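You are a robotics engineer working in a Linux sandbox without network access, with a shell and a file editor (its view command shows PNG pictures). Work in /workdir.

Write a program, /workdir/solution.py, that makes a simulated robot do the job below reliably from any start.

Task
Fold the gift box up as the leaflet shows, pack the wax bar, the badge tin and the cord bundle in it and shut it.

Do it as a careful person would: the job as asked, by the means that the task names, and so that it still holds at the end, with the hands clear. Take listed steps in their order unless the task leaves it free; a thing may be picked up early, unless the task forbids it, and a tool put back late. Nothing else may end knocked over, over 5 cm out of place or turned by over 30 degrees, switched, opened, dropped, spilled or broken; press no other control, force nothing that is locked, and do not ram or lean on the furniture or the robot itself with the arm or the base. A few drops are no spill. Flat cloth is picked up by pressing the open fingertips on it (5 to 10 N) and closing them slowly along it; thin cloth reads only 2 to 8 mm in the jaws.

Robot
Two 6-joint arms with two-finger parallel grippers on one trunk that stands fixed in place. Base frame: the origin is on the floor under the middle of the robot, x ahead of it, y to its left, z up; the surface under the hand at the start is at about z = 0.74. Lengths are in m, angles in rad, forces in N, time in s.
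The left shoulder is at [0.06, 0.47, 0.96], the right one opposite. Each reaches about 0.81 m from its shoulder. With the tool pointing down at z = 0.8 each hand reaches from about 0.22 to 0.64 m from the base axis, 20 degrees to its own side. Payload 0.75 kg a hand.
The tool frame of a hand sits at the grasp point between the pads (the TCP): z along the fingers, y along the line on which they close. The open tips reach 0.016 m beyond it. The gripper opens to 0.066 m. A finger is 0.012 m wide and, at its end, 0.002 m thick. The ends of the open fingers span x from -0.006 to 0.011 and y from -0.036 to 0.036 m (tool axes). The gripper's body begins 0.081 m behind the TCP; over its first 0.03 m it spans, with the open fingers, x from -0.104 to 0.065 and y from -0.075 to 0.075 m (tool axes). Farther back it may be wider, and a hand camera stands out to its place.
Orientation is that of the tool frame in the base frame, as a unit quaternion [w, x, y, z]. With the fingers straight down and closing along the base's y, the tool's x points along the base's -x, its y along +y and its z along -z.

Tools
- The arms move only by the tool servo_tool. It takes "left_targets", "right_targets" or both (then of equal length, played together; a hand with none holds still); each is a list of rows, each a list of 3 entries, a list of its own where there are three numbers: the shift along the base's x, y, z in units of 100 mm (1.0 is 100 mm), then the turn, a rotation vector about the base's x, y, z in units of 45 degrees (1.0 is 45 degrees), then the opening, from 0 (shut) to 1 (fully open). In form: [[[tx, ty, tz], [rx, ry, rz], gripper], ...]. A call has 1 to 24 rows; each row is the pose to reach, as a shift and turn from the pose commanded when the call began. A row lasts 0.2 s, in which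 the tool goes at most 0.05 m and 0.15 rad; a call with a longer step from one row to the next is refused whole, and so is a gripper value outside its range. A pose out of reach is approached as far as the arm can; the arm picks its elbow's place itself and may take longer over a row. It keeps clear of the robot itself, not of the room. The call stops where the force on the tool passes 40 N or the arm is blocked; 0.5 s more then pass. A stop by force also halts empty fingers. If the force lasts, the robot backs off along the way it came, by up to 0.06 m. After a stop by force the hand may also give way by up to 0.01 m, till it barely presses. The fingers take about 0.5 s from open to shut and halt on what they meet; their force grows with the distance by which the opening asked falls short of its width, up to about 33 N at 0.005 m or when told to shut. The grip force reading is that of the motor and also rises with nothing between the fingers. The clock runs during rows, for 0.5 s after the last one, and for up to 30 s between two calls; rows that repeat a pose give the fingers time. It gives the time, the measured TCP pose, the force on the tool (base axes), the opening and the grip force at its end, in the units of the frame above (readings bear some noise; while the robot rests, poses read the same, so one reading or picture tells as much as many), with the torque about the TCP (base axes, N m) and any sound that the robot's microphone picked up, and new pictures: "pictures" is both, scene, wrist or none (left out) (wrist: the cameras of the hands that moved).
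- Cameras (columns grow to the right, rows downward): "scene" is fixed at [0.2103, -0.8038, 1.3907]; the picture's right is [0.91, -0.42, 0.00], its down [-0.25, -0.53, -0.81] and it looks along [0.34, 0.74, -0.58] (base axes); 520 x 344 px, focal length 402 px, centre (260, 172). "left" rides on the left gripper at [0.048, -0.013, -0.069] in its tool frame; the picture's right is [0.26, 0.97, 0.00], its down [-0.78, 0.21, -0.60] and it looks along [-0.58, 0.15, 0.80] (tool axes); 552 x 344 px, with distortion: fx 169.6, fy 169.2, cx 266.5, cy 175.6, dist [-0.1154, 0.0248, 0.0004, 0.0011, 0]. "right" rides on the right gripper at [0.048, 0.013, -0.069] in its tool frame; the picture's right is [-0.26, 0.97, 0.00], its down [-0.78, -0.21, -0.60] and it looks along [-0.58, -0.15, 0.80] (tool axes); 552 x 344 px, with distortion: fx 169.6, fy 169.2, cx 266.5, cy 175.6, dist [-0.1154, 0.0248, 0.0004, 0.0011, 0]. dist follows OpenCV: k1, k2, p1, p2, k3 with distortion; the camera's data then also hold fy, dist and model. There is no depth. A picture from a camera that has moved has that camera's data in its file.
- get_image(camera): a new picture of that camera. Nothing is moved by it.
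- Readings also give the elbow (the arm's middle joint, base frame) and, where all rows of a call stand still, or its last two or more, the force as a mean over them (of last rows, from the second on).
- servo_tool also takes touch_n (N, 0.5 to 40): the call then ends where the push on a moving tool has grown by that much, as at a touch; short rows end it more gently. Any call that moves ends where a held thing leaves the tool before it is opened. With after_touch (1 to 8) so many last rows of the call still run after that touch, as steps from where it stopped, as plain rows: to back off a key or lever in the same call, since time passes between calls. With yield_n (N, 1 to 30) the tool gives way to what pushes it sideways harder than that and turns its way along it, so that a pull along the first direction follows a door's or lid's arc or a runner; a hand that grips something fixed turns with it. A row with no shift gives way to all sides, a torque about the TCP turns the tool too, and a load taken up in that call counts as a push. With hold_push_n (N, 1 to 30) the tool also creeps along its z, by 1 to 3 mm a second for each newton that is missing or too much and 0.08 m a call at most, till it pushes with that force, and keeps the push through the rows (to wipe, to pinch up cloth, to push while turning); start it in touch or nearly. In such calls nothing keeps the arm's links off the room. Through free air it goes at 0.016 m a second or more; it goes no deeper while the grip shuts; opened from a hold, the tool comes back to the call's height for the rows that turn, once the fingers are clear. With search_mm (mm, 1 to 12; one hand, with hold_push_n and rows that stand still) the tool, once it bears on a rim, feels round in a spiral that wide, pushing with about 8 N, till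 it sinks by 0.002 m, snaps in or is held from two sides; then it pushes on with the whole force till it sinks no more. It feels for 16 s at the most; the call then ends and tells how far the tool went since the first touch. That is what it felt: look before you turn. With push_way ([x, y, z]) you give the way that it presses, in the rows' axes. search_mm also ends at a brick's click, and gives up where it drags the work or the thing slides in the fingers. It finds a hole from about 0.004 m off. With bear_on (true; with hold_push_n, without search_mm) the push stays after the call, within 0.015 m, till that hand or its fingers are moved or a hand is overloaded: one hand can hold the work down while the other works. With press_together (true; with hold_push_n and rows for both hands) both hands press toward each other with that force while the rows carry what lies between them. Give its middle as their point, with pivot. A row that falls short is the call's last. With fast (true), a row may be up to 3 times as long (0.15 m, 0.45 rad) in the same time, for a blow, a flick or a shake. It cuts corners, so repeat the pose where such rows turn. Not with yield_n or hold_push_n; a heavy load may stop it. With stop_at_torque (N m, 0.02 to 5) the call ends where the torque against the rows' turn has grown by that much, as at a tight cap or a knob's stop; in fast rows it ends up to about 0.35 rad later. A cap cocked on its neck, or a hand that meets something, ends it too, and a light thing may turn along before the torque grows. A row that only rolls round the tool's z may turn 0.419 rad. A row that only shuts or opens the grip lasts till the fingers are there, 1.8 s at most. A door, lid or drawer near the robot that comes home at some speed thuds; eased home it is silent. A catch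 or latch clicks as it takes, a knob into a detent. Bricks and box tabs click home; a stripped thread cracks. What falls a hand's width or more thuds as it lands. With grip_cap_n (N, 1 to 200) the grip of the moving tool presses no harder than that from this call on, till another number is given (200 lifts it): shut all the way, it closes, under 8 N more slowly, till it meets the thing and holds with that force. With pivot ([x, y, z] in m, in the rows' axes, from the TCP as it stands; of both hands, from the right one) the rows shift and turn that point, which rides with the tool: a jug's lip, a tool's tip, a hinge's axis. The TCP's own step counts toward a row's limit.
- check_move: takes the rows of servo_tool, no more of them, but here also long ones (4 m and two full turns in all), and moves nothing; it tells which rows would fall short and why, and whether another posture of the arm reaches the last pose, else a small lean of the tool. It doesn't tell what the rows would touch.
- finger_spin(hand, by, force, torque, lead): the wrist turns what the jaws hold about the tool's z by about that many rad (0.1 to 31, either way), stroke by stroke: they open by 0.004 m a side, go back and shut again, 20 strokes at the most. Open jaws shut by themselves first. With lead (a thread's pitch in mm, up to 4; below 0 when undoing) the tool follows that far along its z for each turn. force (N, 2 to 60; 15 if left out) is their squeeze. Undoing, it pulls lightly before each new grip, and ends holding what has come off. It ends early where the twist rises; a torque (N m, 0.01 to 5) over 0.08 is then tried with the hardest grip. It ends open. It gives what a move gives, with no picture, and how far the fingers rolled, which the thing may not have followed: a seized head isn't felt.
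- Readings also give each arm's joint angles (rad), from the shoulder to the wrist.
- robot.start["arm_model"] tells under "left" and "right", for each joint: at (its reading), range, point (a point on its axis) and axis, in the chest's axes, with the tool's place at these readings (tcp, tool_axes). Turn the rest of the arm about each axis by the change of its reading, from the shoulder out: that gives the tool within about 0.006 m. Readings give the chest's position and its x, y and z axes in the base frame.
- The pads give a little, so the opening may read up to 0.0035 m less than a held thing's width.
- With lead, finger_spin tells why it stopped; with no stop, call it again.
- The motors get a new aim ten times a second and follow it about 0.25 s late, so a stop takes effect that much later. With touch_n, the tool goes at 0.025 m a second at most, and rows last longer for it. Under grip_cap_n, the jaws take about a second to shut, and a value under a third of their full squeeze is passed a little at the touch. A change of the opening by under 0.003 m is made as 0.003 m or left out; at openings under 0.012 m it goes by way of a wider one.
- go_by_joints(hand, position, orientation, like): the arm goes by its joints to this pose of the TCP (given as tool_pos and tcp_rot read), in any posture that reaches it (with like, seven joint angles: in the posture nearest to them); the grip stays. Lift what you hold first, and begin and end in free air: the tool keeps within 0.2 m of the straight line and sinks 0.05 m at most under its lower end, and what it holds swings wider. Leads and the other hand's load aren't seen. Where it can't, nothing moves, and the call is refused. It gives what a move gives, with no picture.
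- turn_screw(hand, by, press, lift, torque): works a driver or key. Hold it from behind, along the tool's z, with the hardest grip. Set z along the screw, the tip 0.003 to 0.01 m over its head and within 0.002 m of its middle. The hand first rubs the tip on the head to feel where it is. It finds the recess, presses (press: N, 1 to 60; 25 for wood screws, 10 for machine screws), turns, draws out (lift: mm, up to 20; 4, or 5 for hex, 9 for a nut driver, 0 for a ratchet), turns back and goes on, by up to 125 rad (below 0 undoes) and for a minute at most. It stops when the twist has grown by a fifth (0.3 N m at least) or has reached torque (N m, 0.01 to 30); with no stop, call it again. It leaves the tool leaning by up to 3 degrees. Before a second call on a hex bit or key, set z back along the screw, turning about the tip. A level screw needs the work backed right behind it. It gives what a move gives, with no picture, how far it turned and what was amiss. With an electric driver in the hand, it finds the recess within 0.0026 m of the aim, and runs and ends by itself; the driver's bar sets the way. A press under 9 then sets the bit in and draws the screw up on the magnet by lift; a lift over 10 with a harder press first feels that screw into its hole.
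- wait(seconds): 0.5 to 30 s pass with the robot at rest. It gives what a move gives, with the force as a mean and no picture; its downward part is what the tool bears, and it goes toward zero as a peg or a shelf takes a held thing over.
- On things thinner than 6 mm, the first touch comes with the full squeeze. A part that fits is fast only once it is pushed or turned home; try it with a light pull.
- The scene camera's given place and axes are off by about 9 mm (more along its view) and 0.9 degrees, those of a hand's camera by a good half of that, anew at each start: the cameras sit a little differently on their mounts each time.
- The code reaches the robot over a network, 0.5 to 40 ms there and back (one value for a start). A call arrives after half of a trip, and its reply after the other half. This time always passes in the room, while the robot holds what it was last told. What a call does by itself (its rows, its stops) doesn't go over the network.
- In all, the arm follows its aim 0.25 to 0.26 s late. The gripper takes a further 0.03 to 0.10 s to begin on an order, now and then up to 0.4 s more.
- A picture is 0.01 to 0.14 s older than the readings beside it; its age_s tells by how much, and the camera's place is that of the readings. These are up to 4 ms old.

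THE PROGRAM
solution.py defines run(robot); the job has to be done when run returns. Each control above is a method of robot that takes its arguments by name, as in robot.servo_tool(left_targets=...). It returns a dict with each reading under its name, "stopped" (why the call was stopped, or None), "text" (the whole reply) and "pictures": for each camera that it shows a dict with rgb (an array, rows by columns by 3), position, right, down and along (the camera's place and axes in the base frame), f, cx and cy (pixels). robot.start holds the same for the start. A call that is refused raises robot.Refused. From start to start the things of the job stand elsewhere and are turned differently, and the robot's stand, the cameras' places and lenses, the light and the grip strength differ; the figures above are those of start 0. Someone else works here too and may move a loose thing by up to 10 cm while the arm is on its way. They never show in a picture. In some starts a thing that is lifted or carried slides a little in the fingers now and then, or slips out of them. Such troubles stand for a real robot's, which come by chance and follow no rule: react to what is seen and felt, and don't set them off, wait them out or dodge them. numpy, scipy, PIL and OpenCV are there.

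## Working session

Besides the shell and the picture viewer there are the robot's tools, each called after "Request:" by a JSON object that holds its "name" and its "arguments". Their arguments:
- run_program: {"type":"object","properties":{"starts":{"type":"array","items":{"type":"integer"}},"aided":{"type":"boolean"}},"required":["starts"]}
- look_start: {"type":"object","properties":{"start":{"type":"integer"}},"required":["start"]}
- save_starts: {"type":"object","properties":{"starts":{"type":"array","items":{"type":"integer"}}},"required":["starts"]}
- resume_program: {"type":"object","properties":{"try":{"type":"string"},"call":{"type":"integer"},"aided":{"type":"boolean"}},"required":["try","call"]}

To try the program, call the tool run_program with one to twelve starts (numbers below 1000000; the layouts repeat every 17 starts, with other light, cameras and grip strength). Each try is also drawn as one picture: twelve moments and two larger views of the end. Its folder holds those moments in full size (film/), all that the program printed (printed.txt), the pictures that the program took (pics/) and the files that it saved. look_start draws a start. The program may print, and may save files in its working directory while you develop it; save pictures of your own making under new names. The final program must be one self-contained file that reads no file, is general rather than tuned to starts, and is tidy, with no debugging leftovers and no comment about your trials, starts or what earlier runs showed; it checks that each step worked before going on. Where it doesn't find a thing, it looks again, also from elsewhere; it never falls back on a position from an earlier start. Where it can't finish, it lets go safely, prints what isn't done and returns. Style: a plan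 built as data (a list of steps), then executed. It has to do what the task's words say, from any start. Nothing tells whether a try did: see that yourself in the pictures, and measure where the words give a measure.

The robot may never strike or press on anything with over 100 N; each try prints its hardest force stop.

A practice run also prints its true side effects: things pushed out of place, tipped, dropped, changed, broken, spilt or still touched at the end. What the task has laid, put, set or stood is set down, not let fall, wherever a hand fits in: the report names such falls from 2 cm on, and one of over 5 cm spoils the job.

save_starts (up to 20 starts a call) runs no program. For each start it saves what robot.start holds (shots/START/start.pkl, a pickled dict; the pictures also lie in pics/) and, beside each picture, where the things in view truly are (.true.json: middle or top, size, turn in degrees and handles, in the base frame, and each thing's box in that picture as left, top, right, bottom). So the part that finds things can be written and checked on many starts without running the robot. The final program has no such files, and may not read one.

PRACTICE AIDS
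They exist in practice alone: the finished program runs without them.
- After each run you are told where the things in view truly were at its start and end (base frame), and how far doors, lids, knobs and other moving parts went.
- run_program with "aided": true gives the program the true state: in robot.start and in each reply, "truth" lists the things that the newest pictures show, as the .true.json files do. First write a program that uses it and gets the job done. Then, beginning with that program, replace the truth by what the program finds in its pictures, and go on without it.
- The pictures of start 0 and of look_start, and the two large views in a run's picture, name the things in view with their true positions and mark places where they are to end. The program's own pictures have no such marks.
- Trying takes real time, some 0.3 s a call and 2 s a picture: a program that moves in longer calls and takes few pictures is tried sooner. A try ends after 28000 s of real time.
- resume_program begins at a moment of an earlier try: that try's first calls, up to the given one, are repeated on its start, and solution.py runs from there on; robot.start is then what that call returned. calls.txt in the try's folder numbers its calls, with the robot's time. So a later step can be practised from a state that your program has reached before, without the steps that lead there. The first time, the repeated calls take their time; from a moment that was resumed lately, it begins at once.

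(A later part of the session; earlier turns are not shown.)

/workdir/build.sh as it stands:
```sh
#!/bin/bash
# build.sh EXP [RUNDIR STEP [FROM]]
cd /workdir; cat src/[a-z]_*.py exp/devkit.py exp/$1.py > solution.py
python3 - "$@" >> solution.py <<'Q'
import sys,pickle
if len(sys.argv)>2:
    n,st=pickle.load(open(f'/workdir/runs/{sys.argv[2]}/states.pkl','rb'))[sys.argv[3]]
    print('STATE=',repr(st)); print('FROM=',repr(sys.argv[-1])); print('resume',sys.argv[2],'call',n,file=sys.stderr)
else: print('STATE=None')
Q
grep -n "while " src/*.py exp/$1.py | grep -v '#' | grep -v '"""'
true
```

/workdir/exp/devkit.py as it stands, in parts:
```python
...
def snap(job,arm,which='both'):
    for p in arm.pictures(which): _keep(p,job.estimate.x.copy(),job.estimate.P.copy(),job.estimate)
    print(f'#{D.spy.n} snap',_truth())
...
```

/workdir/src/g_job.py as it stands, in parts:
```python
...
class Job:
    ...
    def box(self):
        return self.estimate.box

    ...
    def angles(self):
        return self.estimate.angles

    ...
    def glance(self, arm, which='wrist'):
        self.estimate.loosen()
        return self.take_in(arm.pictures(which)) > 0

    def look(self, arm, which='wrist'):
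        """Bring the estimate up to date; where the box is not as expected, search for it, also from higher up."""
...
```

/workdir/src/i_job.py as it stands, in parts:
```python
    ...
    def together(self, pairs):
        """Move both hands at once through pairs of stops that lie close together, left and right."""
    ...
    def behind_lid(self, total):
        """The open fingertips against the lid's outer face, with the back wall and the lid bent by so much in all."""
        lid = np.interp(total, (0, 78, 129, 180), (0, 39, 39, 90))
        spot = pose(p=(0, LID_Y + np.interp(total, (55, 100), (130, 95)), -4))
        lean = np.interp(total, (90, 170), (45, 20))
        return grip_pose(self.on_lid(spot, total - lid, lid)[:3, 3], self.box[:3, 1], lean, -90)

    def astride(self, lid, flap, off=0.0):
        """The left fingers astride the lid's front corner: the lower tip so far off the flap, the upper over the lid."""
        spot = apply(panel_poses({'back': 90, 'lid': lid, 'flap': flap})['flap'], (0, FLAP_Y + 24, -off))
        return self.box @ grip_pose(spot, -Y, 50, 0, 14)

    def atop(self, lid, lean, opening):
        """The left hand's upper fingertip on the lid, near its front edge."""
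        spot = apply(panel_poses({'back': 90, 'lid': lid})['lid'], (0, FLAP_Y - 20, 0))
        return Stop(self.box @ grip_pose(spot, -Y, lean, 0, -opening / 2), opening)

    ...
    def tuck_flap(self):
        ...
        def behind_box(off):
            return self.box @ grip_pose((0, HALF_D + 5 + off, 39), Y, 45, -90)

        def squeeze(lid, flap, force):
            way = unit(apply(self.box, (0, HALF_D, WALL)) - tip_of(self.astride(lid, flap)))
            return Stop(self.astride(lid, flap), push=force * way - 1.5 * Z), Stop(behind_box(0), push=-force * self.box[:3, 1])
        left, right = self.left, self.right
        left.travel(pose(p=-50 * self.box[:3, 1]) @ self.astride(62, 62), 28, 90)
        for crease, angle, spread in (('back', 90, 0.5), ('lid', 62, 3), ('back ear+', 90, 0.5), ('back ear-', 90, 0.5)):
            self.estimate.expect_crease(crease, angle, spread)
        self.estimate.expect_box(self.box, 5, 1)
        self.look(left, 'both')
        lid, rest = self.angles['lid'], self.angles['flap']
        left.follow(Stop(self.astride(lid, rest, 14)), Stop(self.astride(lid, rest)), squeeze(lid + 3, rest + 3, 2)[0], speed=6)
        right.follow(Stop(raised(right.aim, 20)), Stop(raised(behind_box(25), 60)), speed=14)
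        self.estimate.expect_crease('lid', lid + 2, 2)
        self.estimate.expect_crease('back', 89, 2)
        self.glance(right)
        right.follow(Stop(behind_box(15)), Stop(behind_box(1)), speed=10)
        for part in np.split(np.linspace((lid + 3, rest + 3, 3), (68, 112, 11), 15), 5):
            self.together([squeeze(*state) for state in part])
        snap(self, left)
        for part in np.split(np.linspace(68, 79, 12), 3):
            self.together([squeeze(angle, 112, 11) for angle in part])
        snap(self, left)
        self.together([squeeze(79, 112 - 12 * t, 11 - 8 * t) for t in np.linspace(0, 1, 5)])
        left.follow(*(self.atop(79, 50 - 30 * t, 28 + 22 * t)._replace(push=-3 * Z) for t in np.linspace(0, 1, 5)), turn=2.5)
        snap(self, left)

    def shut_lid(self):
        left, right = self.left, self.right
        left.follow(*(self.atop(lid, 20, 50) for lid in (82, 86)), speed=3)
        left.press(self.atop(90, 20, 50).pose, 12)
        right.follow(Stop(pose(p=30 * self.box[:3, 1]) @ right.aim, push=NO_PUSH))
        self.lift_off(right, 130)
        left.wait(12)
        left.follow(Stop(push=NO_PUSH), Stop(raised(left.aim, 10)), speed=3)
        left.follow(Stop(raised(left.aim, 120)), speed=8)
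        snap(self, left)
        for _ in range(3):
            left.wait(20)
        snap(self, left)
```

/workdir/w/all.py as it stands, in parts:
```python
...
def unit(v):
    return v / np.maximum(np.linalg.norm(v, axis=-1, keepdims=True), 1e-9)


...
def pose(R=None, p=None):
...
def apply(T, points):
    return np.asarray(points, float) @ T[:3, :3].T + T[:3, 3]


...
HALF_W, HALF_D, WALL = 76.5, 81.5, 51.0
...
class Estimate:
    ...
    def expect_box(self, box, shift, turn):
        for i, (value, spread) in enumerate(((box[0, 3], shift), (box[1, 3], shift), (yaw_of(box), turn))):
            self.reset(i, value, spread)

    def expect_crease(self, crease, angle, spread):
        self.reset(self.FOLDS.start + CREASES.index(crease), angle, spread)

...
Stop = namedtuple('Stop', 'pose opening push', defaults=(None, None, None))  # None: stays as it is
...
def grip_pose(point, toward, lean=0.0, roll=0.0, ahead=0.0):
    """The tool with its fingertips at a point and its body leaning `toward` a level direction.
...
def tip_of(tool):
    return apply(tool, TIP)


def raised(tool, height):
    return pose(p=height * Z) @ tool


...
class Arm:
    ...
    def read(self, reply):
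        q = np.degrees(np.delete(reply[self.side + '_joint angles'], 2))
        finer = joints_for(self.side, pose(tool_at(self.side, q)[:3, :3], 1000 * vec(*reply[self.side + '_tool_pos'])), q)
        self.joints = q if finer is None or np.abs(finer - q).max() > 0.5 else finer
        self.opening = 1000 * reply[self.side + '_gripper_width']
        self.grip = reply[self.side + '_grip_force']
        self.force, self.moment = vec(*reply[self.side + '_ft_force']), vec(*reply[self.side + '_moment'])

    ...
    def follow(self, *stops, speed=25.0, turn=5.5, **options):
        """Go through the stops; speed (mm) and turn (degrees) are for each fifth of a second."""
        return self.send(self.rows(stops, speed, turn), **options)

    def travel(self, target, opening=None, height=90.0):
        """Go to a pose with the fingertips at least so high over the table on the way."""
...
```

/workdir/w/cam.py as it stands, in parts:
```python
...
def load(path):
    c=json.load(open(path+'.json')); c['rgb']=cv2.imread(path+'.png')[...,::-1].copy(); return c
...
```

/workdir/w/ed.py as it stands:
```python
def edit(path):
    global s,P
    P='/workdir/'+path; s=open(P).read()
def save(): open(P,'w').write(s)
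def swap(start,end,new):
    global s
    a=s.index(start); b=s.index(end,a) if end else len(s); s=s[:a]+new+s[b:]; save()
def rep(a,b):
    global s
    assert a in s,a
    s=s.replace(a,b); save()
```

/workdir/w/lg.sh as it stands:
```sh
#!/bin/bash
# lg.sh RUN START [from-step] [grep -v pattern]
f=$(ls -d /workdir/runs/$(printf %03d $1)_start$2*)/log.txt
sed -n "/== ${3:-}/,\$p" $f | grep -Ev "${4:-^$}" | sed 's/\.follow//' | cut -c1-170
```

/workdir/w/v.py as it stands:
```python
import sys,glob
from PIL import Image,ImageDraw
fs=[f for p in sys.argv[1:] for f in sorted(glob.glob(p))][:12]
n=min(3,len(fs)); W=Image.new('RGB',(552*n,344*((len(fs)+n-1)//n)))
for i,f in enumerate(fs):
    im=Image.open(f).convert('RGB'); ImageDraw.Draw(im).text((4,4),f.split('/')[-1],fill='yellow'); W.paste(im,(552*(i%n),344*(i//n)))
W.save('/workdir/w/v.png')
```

```bash
cd /workdir && w/lg.sh 49 3 tuck 'travel' | cut -c1-200 | head -60;python3 w/v.py 'runs/049_start3/my_7*left.png' 'runs/049_start3/my_7*right.png'
```

```text
== tuck at call 756
#758 look s 223/3/2 moved[-0.   1.5 -0.6] err[-6.4 -4.9  0.1] lid=59(61) w+=99(96)
#758 look l 118/1/7 moved[0.7 5.5 0.1] err[-5.7  0.7  0.1] lid=62(61) w+=99(96)
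#759 1566s tuck_flap l [1 -67 110] L50 e[1.4 -0.4 -2.9] F[1 0 2] w27.0/0 | 344,-14,176 lid=63.9 flap=68.7
#760 1569s tuck_flap r [-1 113 100] L45 e[-0.7 1.5 0.9] F[-4 -5 -3] w66.0/0 | 344,-14,176 
#761 look r 71/3/4 moved[-0.8 -0.8 -0.3] err[-6.5 -0.2 -0.1] back=91(90) flap=63(69) w+=99(96)
#762 1572s tuck_flap r [-1 88 39] L45 e[-0.7 0.8 -0.1] F[3 4 3] w66.0/0 | 344,-14,176 
#763 1573s both l [2 -67 107] L50 e[1.6 -1.2 -2.5] F[5 -4 3] w27.0/0 | 343,-12,176 flap=77.2
#763 1573s both r [-1 85 40] L45 e[-1.3 -1.0 0.7] F[4 4 1] w66.0/0 | 343,-12,176 
#764 1574s both l [-0 -65 104] L50 e[-0.4 -2.5 -1.0] F[5 -10 6] w27.0/0 | 345,-12,176 back=87.7 lid=67.5
#764 1574s both r [-4 86 40] L45 e[-3.9 -0.0 0.9] F[-0 7 1] w66.0/0 | 345,-12,176 
#765 1575s both l [-2 -65 100] L50 e[-1.9 -5.3 -1.4] F[6 -14 8] w26.7/0 | 346,-12,175 back=85.0 lid=72.0 flap=75.9
#765 1575s both r [-6 88 39] L45 e[-6.2 2.0 0.4] F[1 10 0] w66.0/0 | 346,-12,175 
#766 1576s both l [-6 -65 97] L50 e[-5.8 -8.6 -1.1] F[6 -17 8] w26.4/0 | 349,-14,175 lid=73.0 flap=74.5
#766 1576s both r [-8 90 39] L45 e[-8.4 3.5 -0.2] F[1 12 3] w66.0/0 | 349,-14,175 
#767 1578s both l [-10 -63 95] L50 e[-10.4 -10.9 -1.5] F[6 -19 9] w28.5/0 | 353,-16,175 tilt1 z0 back=85.4 w+=95.2 lid=74.2 flap=73.7
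#767 1578s both r [-10 92 38] L45 e[-9.6 5.8 -1.0] F[2 14 0] w66.0/0 | 353,-16,175 tilt1 z0 
#768 snap | 354,-16,175 tilt1 z0 
#769 1580s both l [-13 -66 88] L50 e[-12.6 -11.6 -1.0] F[0 -15 8] w28.5/0 | 356,-17,175 lid=76.1 flap=71.1
#769 1580s both r [-10 93 38] L45 e[-10.1 6.3 -1.2] F[1 16 0] w66.0/0 | 356,-17,175 
#770 1582s both l [-13 -69 77] L50 e[-13.2 -13.5 -1.3] F[0 -15 7] w28.2/0 | 356,-18,175 back=86.2 w+=94.4 lid=79.8 flap=66.4
#770 1582s both r [-10 93 38] L45 e[-10.1 6.3 -1.3] F[1 14 1] w66.0/0 | 356,-18,175 
#771 1583s both l [-14 -72 66] L49 e[-13.7 -15.3 -2.3] F[-0 -14 4] w27.9/0 | 357,-18,175 back=86.7 w+=94.0 lid=83.7 flap=63.0
#771 1583s both r [-10 93 37] L45 e[-10.2 6.3 -1.5] F[1 15 0] w66.0/0 | 357,-18,175 
#772 snap | 357,-18,175 
#773 1585s both l [-12 -73 67] L50 e[-12.3 -11.4 -1.7] F[-4 -3 -2] w28.8/0 | 357,-18,175 flap=62.2
#773 1585s both r [-9 92 37] L45 e[-8.7 5.2 -2.1] F[1 9 1] w66.0/0 | 357,-18,175 
#774 1589s tuck_flap l [1 -73 68] L20 e[1.4 -1.0 -2.9] F[5 -4 1] w49.2/0 | 357,-18,175 back=90.2 lid=80.1 flap=63.9
#775 snap | 357,-18,175 be+=90.7
== shut at call 775
#776 1592s shut_lid l [2 -74 54] L20 e[2.4 0.4 -0.6] F[1 -1 7] w48.9/0 | 357,-18,175 s+=89.0 lid=85.6 flap=40.6
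#777 1593s shut_lid.press l [2 -73 54] L20 e[1.8 1.7 8.4] F[7 -7 27] w48.9/0 | 357,-18,175 be+=90.1 front=90.5 lid=86.0 flap=41.8
#778 1594s shut_lid.press l [2 -73 54] L20 e[1.8 1.6 8.3] F[5 -6 21] w48.9/0 | 357,-18,175 
#779 1594s shut_lid.press l [1 -72 54] L21 e[0.9 2.2 8.5] F[5 -5 12] w48.9/0 | 357,-18,175 be+=90.6 lid=85.6 flap=42.5
#780 1595s shut_lid r [-1 116 40] L45 e[-1.2 -0.3 1.1] F[-3 -4 -4] w66.0/0 | 357,-18,175 
#781 1597s lift_off r [-3 116 171] L45 e[-3.0 -0.4 2.4] F[-0 1 -4] w66.0/0 | 357,-18,175 
#782 1610s wait l [-0 -72 53] L21 e[-0.3 3.0 8.1] F[4 -4 11] w49.2/0 | 357,-18,175 
#783 1611s shut_lid l [1 -74 56] L20 e[1.2 0.5 0.4] F[-0 1 -3] w49.2/0 | 357,-18,175 front=89.5 lid=85.0 flap=44.8
#784 1615s shut_lid l [1 -74 176] L20 e[0.8 0.6 0.2] F[1 -1 -4] w48.9/0 | 357,-18,175 be+=86.3 back=49.8 lid=50.6 flap=52.9
#785 snap | 355,-13,176 be-=86.5
#786 1636s wait l [-2 -73 181] L21 e[-1.9 1.5 5.7] F[-1 1 -1] w48.9/0 | 355,-13,176 
#787 1657s wait l [-3 -73 184] L21 e[-2.9 1.3 8.2] F[-0 0 -2] w48.9/0 | 355,-13,176 
#788 1677s wait l [-3 -73 185] L21 e[-3.1 1.4 9.2] F[-0 1 -1] w48.9/0 | 355,-13,176 
#789 snap | 355,-13,176 
END call 789 real 91s s+=89 be+=86 fe+=90 back=50 front=90 rim=80 inner=99 w+=94 s-=89 lid=51 be-=86 flap=53 w-=90 fe-=90
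```

View /workdir/w/v.png

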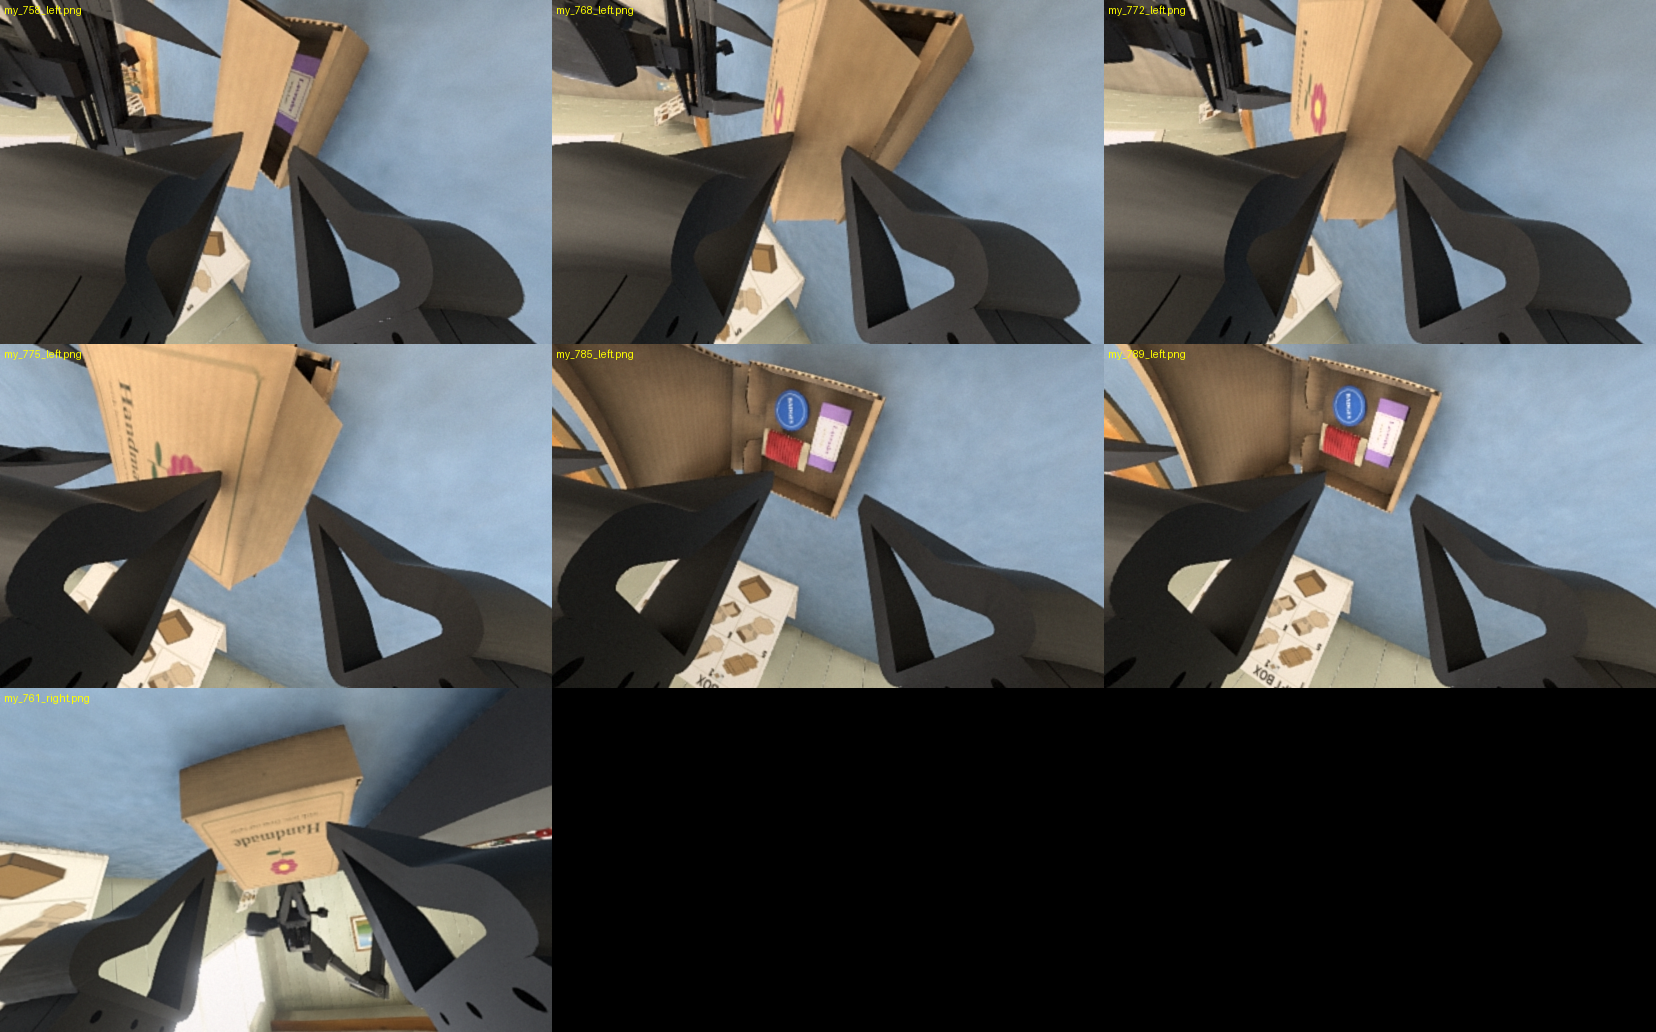

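```bash
cd /workdir && cat > w/e.py <<'E'
exec(open('w/ed.py').read())
edit('src/i_job.py')
rep('''        return self.box @ grip_pose(spot, -Y, 50, 0, 14)''','''        opening = np.interp(flap, (80, 92, 105), (42, 35, 29))
        return Stop(self.box @ grip_pose(spot, -Y, 50, 0, opening / 2), opening)''')
rep('(90, 170), (45, 20)','(90, 170), (45, 28)')
swap('        def squeeze(','    def shut_lid','''        def squeeze(lid, flap, force):
            stop = self.astride(lid, flap)
            way = unit(apply(self.box, (0, HALF_D, WALL)) - tip_of(stop.pose))
            return stop._replace(push=force * way - 1.5 * Z), Stop(behind_box(0), push=-force * self.box[:3, 1])
        left, right = self.left, self.right
        left.travel(pose(p=-50 * self.box[:3, 1]) @ self.astride(62, 62).pose, 42, 90)
        for crease, angle, spread in (('back', 90, 0.5), ('lid', 62, 3), ('back ear+', 90, 0.5), ('back ear-', 90, 0.5)):
            self.estimate.expect_crease(crease, angle, spread)
        self.estimate.expect_box(self.box, 5, 1)
        self.look(left, 'both')
        lid, rest = self.angles['lid'], self.angles['flap']
        left.follow(self.astride(lid, rest, 14), self.astride(lid, rest), squeeze(lid + 2, rest + 5, 2)[0], speed=6)
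        right.follow(Stop(raised(right.aim, 20)), Stop(raised(behind_box(25), 60)), speed=14)
        self.estimate.expect_crease('lid', lid + 2, 2)
        self.estimate.expect_crease('back', 89, 2)
        self.glance(right)
        right.follow(Stop(behind_box(15)), Stop(behind_box(1)), speed=10)
        for part in np.split(np.linspace((lid + 2, rest + 5, 2), (lid + 4, 112, 10), 15), 5):
            self.together([squeeze(*state) for state in part])
        snap(self, left)
        for part in np.split(np.linspace(lid + 4, 79, 12), 3):
            self.together([squeeze(angle, 112, 10) for angle in part])
        snap(self, left)
        self.together([squeeze(79, 112 - 7 * t, 10 - 7 * t) for t in np.linspace(0, 1, 5)])
        left.follow(*(self.atop(79, 50 - 30 * t, 29 + 21 * t)._replace(push=-3 * Z) for t in np.linspace(0, 1, 5)), turn=2.5)
        snap(self, left)

''')
E
python3 w/e.py && ./build.sh f9 043_start3 tuck && timeout 280 python3 w/dry.py 3 | grep -E 'END|FAIL|close'
```

```text
END call 787 real 0s s+=89 be+=90 fe+=90 back=90 front=90 rim=80 inner=99 w+=96 s-=89 lid=61 be-=90 flap=63 w-=90 fe-=90
close: {('other', 759): -10}resume 043_start3 call 756
```

Request:
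{"name": "resume_program", "arguments": {"try": "043_start3", "call": 756, "aided": true}}

```text
start 3: the program ran to its end; ended at 1678 s after 31 calls; force stops 0; side effects: none; picture: runs/050_start3/film.png
truly, at the start (base frame, m): gift box middle [0.429, -0.108, 0.741], turned -167.0 degrees; wax bar middle [0.587, 0.271, 0.749], turned 76.0 degrees; gift box inside top [0.43, -0.11, 0.743], turned -167.0 degrees; badge tin middle [0.638, 0.165, 0.749], turned 11.0 degrees; cord bundle middle [0.559, 0.081, 0.749], turned -19.0 degrees; gift box right side middle [0.33, -0.13, 0.741], turned to -0.0 degrees (shut 90.0, open 0.0); gift box right back ear middle [0.353, -0.234, 0.741], turned to 0.0 degrees (shut 90.0, open 0.0); gift box right front ear middle [0.306, -0.025, 0.741], turned to -0.0 degrees (shut 90.0, open 0.0); gift box back wall middle [0.453, -0.213, 0.741], turned to -0.0 degrees (shut 90.0, open 0.0); gift box front wall middle [0.406, -0.003, 0.741], turned to -0.0 degrees (shut 90.0, open 0.0); gift box wall top middle [0.399, 0.025, 0.741], turned to -0.0 degrees (shut 90.0, open 0.0); gift box inner wall middle [0.393, 0.053, 0.741], turned to 0.0 degrees (shut 90.0, open 0.0); gift box right lid wing middle [0.386, -0.335, 0.741], turned to 0.0 degrees (shut 90.0, open 0.0); gift box left side middle [0.529, -0.086, 0.741], turned to -0.0 degrees (shut 90.0, open 0.0); gift box lid middle [0.475, -0.312, 0.741], turned to 0.0 degrees (shut 90.0, open 0.0); gift box left back ear middle [0.552, -0.19, 0.741], turned to 0.0 degrees (shut 90.0, open 0.0)
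truly, at the end (base frame, m): gift box inside top [0.344, -0.004, 0.743], turned 177.0 degrees; gift box wall top middle [0.349, 0.076, 0.793], turned to 79.9 degrees (shut 90.0, open 0.0); gift box lid middle [0.344, -0.009, 0.792], turned to 92.9 degrees (shut 90.0, open 0.0); gift box lid flap middle [0.348, 0.068, 0.77], turned to 86.8 degrees (shut 90.0, open 0.0); gift box inner wall middle [0.349, 0.073, 0.768], turned to 99.2 degrees (shut 90.0, open 0.0); gift box front wall middle [0.349, 0.08, 0.767], turned to 89.5 degrees (shut 90.0, open 0.0); gift box back wall middle [0.34, -0.085, 0.767], turned to 87.6 degrees (shut 90.0, open 0.0); gift box right lid wing middle [0.274, -0.002, 0.772], turned to 95.6 degrees (shut 90.0, open 0.0); gift box left side middle [0.421, -0.006, 0.767], turned to 89.6 degrees (shut 90.0, open 0.0); gift box right side middle [0.268, 0.002, 0.767], turned to 89.6 degrees (shut 90.0, open 0.0)
truly, parts that move: gift box right side turns from 90 (shut) to 0 (open) degrees: -0 at the start, -0 to 89.6 on the way, 89.6 at the end; gift box right back ear turns from 90 (shut) to 0 (open) degrees: 0 at the start, 0 to 90 on the way, 90 at the end; gift box right front ear turns from 90 (shut) to 0 (open) degrees: -0 at the start, -0 to 89.9 on the way, 89.6 at the end; gift box back wall turns from 90 (shut) to 0 (open) degrees: -0 at the start, -0 to 90.5 on the way, 87.6 at the end; gift box front wall turns from 90 (shut) to 0 (open) degrees: -0 at the start, -0 to 89.5 on the way, 89.5 at the end; gift box wall top turns from 90 (shut) to 0 (open) degrees: -0 at the start, -0 to 79.9 on the way, 79.9 at the end; gift box inner wall turns from 90 (shut) to 0 (open) degrees: 0 at the start, 0 to 99.2 on the way, 99.2 at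 the end; gift box right lid wing turns from 90 (shut) to 0 (open) degrees: 0 at the start, 0 to 95.7 on the way, 95.6 at the end
#787 snap | 344,-2,177 
END call 787 real 93s s+=90 be+=90 fe+=90 back=88 front=90 rim=80 inner=99 w+=96 s-=90 lid=93 be-=90 flap=87 w-=90 fe-=90
```

```bash
cd /workdir && w/lg.sh 50 3 tuck 'travel' | cut -c1-200 | head -60;python3 w/v.py 'runs/050_start3/my_7*left.png'
```

```text
== tuck at call 756
#758 look s 224/2/2 moved[ 0.   1.5 -0.6] err[-6.4 -4.9  0.1] lid=59(61) w+=99(96)
#758 look l 96/3/6 moved[0.3 3.7 0.2] err[-6.1 -1.2  0.2] lid=61(61) w+=99(96)
#759 1567s tuck_flap l [1 -60 122] L50 e[1.4 -0.4 -2.5] F[-1 1 3] w42.0/0 | 344,-14,176 lid=62.9 flap=69.0
#760 1569s tuck_flap r [-0 112 100] L45 e[-0.5 0.9 1.3] F[-4 -5 -3] w66.0/0 | 344,-14,176 
#761 look r 73/2/4 moved[-0.7 -0.3 -0.3] err[-6.8 -1.5 -0. ] back=91(90) lid=64(63) flap=63(69) w+=99(96)
#762 1572s tuck_flap r [-1 88 39] L45 e[-1.0 0.3 0.2] F[3 4 3] w66.0/0 | 344,-14,176 
#763 1574s both l [2 -60 118] L49 e[1.6 -1.5 -3.9] F[4 -4 2] w42.0/0 | 344,-13,176 lid=63.5 flap=75.8
#763 1574s both r [-1 86 39] L45 e[-0.7 -0.7 0.3] F[1 5 1] w66.0/0 | 344,-13,176 
#764 1575s both l [1 -57 115] L50 e[1.3 -0.3 -1.6] F[3 -4 3] w39.0/0 | 344,-13,176 flap=86.2
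#764 1575s both r [-1 86 39] L45 e[-0.8 -0.8 0.3] F[1 5 -0] w66.0/0 | 344,-13,176 
#765 1576s both l [1 -56 110] L50 e[1.5 -0.5 -1.2] F[3 -4 3] w35.1/1 | 344,-12,176 lid=60.0 flap=98.0
#765 1576s both r [-1 84 40] L46 e[-0.8 -2.3 1.4] F[3 6 1] w66.0/0 | 344,-12,176 
#766 1577s both l [1 -54 105] L50 e[1.0 -0.5 -2.5] F[4 -5 3] w29.7/1 | 344,-12,176 lid=62.6 flap=107.3
#766 1577s both r [-1 84 40] L46 e[-0.9 -2.6 1.5] F[2 7 1] w66.0/0 | 344,-12,176 
#767 1579s both l [1 -48 102] L50 e[1.0 1.8 -2.7] F[3 -6 3] w29.4/1 | 344,-10,176 flap=120.5
#767 1579s both r [-1 82 42] L46 e[-0.6 -4.4 2.9] F[4 6 1] w66.0/0 | 344,-10,176 
#768 snap | 344,-10,177 lid=62.1 flap=125.1
#769 1582s both l [2 -51 94] L50 e[1.9 1.8 -1.0] F[-2 0 4] w27.6/2 | 344,-9,177 lid=66.1 flap=123.9
#769 1582s both r [-1 82 42] L46 e[-1.2 -4.9 3.4] F[3 5 1] w66.0/0 | 344,-9,177 
#770 1583s both l [2 -53 82] L50 e[1.8 1.6 -0.3] F[-1 -3 3] w27.9/3 | 344,-9,177 lid=71.6
#770 1583s both r [-1 81 43] L46 e[-1.3 -5.2 3.5] F[3 7 2] w66.0/0 | 344,-9,177 
#771 1584s both l [2 -54 69] L50 e[2.0 1.6 0.2] F[0 -4 3] w27.9/2 | 344,-9,177 lid=77.4 flap=125.4
#771 1584s both r [-1 81 43] L46 e[-1.5 -5.3 3.6] F[2 7 2] w66.0/0 | 344,-9,177 
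#772 snap | 344,-9,177 
#773 1587s both l [2 -57 66] L50 e[2.2 1.3 -2.3] F[-4 4 -3] w27.9/3 | 344,-7,176 lid=78.6 flap=123.7
#773 1587s both r [-3 80 43] L46 e[-3.1 -6.6 4.5] F[-2 -1 1] w66.0/0 | 344,-7,176 
#774 1590s tuck_flap l [2 -72 68] L20 e[1.6 0.3 -2.3] F[3 -4 2] w49.2/1 | 345,-2,177 back=87.1 lid=82.0 flap=93.0
#775 snap | 345,-2,177 
== shut at call 775
#776 1593s shut_lid l [3 -74 52] L20 e[2.9 0.3 -2.7] F[-0 1 4] w49.2/0 | 345,-2,177 lid=89.7 flap=89.5
#777 1594s shut_lid.press l [4 -77 40] L19 e[3.6 -2.1 -5.4] F[-1 2 10] w49.5/2 | 344,-2,177 s+=89.6 back=89.6 lid=92.9 flap=87.3
#778 1595s shut_lid r [-2 116 41] L45 e[-1.5 -0.6 2.1] F[-4 -4 -4] w66.0/0 | 345,-2,177 
#779 1597s lift_off r [-2 117 172] L45 e[-2.4 0.9 2.6] F[-0 1 -4] w66.0/0 | 345,-2,177 
#780 1610s wait l [4 -77 40] L20 e[3.7 -2.2 -5.5] F[-1 1 9] w49.8/2 | 344,-2,177 
#781 1611s shut_lid l [3 -75 53] L20 e[2.6 -0.4 -2.5] F[0 -0 -3] w48.9/0 | 344,-2,177 back=87.6 flap=86.8
#782 1615s shut_lid l [1 -76 175] L20 e[0.7 -1.3 -0.4] F[0 -0 -3] w48.9/0 | 344,-2,177 
#783 snap | 344,-2,177 
#784 1636s wait l [-1 -74 181] L21 e[-1.4 0.2 5.4] F[-1 1 -2] w48.9/0 | 344,-2,177 
#785 1657s wait l [-2 -74 183] L21 e[-1.9 0.5 7.7] F[-0 1 -1] w48.9/0 | 344,-2,177 
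#786 1677s wait l [-2 -74 184] L21 e[-2.3 0.6 9.1] F[-1 -0 -0] w48.9/0 | 344,-2,177 
#787 snap | 344,-2,177 
END call 787 real 93s s+=90 be+=90 fe+=90 back=88 front=90 rim=80 inner=99 w+=96 s-=90 lid=93 be-=90 flap=87 w-=90 fe-=90
```

View /workdir/w/v.png

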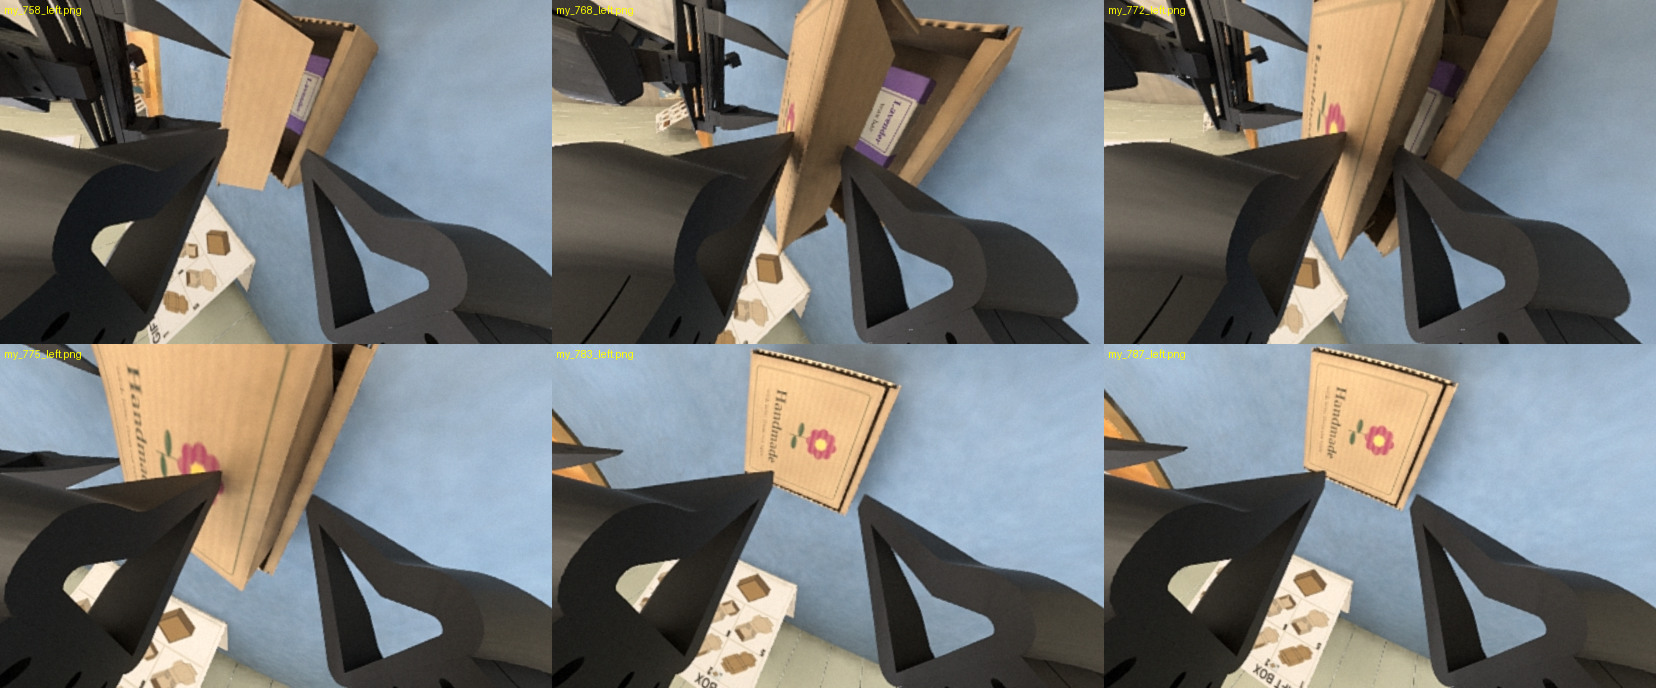

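```bash
cd /workdir && cp -r src old/src_050; w/lg.sh 34 3 roll travel | cut -c1-220 | tail -42; grep -h -o 'heard[^|]*' runs/0[234]*/log.txt | cut -c1-40 | sort | uniq -c; python3 -c "
import pickle; s=pickle.load(open('shots/3/start.pkl','rb')); print([k for k in s])"
```

```text
   inner r 27 off 1.6  outer r 49 off 42.9  front 90 curl 30
#375 780s roll_over l [-0 -90 62] L31 e[-0.1 -7.8 -6.9] F[4 -5 5] w66.0/0 | 349,-3,-180 rim=10.7 inner=35.8
   inner r 27 off 0.4  outer r 43 off 35.4  front 90 curl 46
#376 782s roll_over l [1 -83 54] L31 e[0.5 -8.1 -6.7] F[3 -7 6] w66.0/0 | 349,-3,-180 rim=20.0 inner=45.2
   inner r 27 off -0.3  outer r 35 off 28.4  front 90 curl 65
#377 784s roll_over l [0 -78 45] L29 e[0.1 -7.5 -7.5] F[4 -7 4] w65.7/0 | 349,-3,-180 rim=38.2 inner=47.0 fe-=90.7
   inner r 28 off -0.8  outer r 27 off 23.8  front 90 curl 85
#378 786s roll_over l [0 -72 40] L25 e[0.1 -5.5 -5.7] F[3 -5 4] w59.4/0 | 349,-3,-180 fe+=90.8 rim=50.2 inner=48.8 fe-=91.5
   inner r 31 off -0.7  outer r 26 off 16.0  front 90 curl 99
#379 788s roll_over l [1 -66 35] L20 e[0.8 -3.9 -4.9] F[2 -4 5] w47.7/0 | 349,-3,-180 s+=87.8 rim=61.9 inner=50.4 s-=87.2 fe-=92.2
   inner r 34 off -0.9  outer r 25 off 5.3  front 90 curl 112
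#380 790s roll_over l [3 -63 27] L16 e[3.0 -0.5 -4.8] F[2 -3 3] w42.0/0 | 349,-3,-180 s+=88.2 fe+=90.2 front=89.5 rim=73.8 inner=51.1 s-=87.8 fe-=91.4
   inner r 39 off -0.7  outer r 20 off 0.2  front 90 curl 125
#381 792s roll_over l [3 -67 20] L11 e[2.8 -2.6 -6.1] F[4 -6 5] w33.3/2 | 349,-3,-180 s+=88.8 fe+=89.4 front=87.8 rim=85.3 inner=58.0 s-=88.8 fe-=89.4
   inner r 40 off -0.6  outer r 15 off 0.2  front 88 curl 143
#382 794s roll_over l [3 -71 15] L7 e[2.6 -2.5 -5.5] F[5 -6 4] w25.2/2 | 349,-3,-180 s+=89.3 front=88.7 rim=92.2 inner=64.8 s-=89.3
   inner r 40 off -0.3  outer r 12 off 0.1  front 89 curl 157
#383 796s roll_over l [2 -72 14] L3 e[2.5 0.6 -2.4] F[3 -5 6] w21.3/23 | 349,-3,-180 inner=68.8
   inner r 40 off -0.8  outer r 12 off -0.4  front 89 curl 161
#384 797s roll_over l [3 -73 15] L1 e[2.6 4.4 -0.0] F[-2 4 5] w19.5/25 | 349,-3,-180 rim=86.4 inner=77.7
   inner r 40 off -1.0  outer r 13 off -0.3  front 89 curl 164
#385 798s latch l [3 -73 15] L1 e[2.6 4.3 -0.0] F[-2 3 5] w19.2/24 | 349,-3,-180 rim=85.3 inner=79.3
#386 800s wait l [3 -74 15] L1 e[2.6 4.0 -0.0] F[-3 4 6] w18.6/23 | 349,-3,-180 rim=83.8 inner=81.6
#387 802s latch l [2 -78 13] L0 e[2.3 -0.8 -1.5] F[-2 2 16] w8.4/30 | 349,-3,-180 front=89.8 rim=73.9 inner=106.4
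#388 804s wait l [2 -78 13] L0 e[2.3 -0.8 -1.6] F[-1 -0 15] w8.1/30 | 349,-3,-180 
#389 805s latch l [2 -78 13] L0 e[2.3 -0.8 -1.6] F[-0 1 16] w8.4/19 | 349,-3,-180 rim=74.8 inner=105.5
#390 807s wait l [2 -79 13] L0 e[2.3 -0.9 -1.8] F[-1 1 15] w8.4/19 | 349,-3,-180 rim=75.9 inner=104.4
#391 808s latch l [2 -79 13] L0 e[2.3 -0.9 -1.9] F[-1 2 16] w8.7/15 | 349,-3,-180 rim=77.0 inner=103.3
#392 810s wait l [3 -79 13] L0 e[2.6 -1.0 -1.9] F[-1 1 15] w8.7/16 | 349,-3,-180 rim=78.6 inner=101.8
#393 811s latch l [2 -79 12] L0 e[2.5 -0.9 -2.1] F[-1 2 16] w8.7/13 | 349,-3,-180 rim=80.2 inner=100.2 heard: click, click
#394 812s wait l [2 -79 12] L0 e[2.5 -0.9 -2.1] F[-0 1 16] w8.7/12 | 349,-3,-180 
#395 813s latch l [3 -79 10] L0 e[2.8 -1.1 -4.7] F[-2 4 11] w9.0/8 | 349,-3,-180 
#396 815s wait l [3 -79 9] L0 e[2.9 -1.1 -5.1] F[-2 3 11] w9.0/8 | 349,-3,-180 
#397 816s latch l [3 -79 9] L0 e[2.9 -1.1 -5.2] F[-2 4 10] w9.0/8 | 349,-3,-180 
#398 817s wait l [3 -79 9] L0 e[2.8 -1.1 -5.2] F[-3 3 10] w9.0/8 | 349,-3,-180 
#399 snap | 349,-3,-180 
#400 820s latch l [3 -79 9] L0 e[2.8 -1.0 -5.1] F[-0 1 -2] w8.4/30 | 349,-3,-180 
#401 821s roll_over l [4 -79 10] L1 e[3.9 -1.8 -4.5] F[3 -2 -2] w14.4/0 | 349,-3,-180 rim=79.8 inner=99.2
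#402 824s roll_over l [-1 -66 48] L26 e[-0.9 0.1 0.9] F[-4 5 -3] w59.4/0 | 349,-3,-180 
#403 825s roll_over l [0 -67 98] L26 e[0.4 -0.8 0.6] F[0 -0 -3] w66.0/0 | 349,-3,-180 
#404 snap | 349,-3,-180 
END call 404 real 69s s+=89 be+=83 fe+=90 back=-0 front=90 rim=80 inner=99 w+=0 s-=89 lid=0 be-=84 flap=0 w-=0 fe-=90
      1 heard: click, click
['stopped', 'text', 't', 'left_tool_pos', 'left_tcp_rot', 'left_ft_force', 'left_moment', 'left_gripper_width', 'left_grip_force', 'left_joint angles', 'left_elbow', 'right_tool_pos', 'right_tcp_rot', 'right_ft_force', 'right_moment', 'right_gripper_width', 'right_grip_force', 'right_joint angles', 'right_elbow', 'chest position', 'chest axes', 'pictures', 'arm_model']
```

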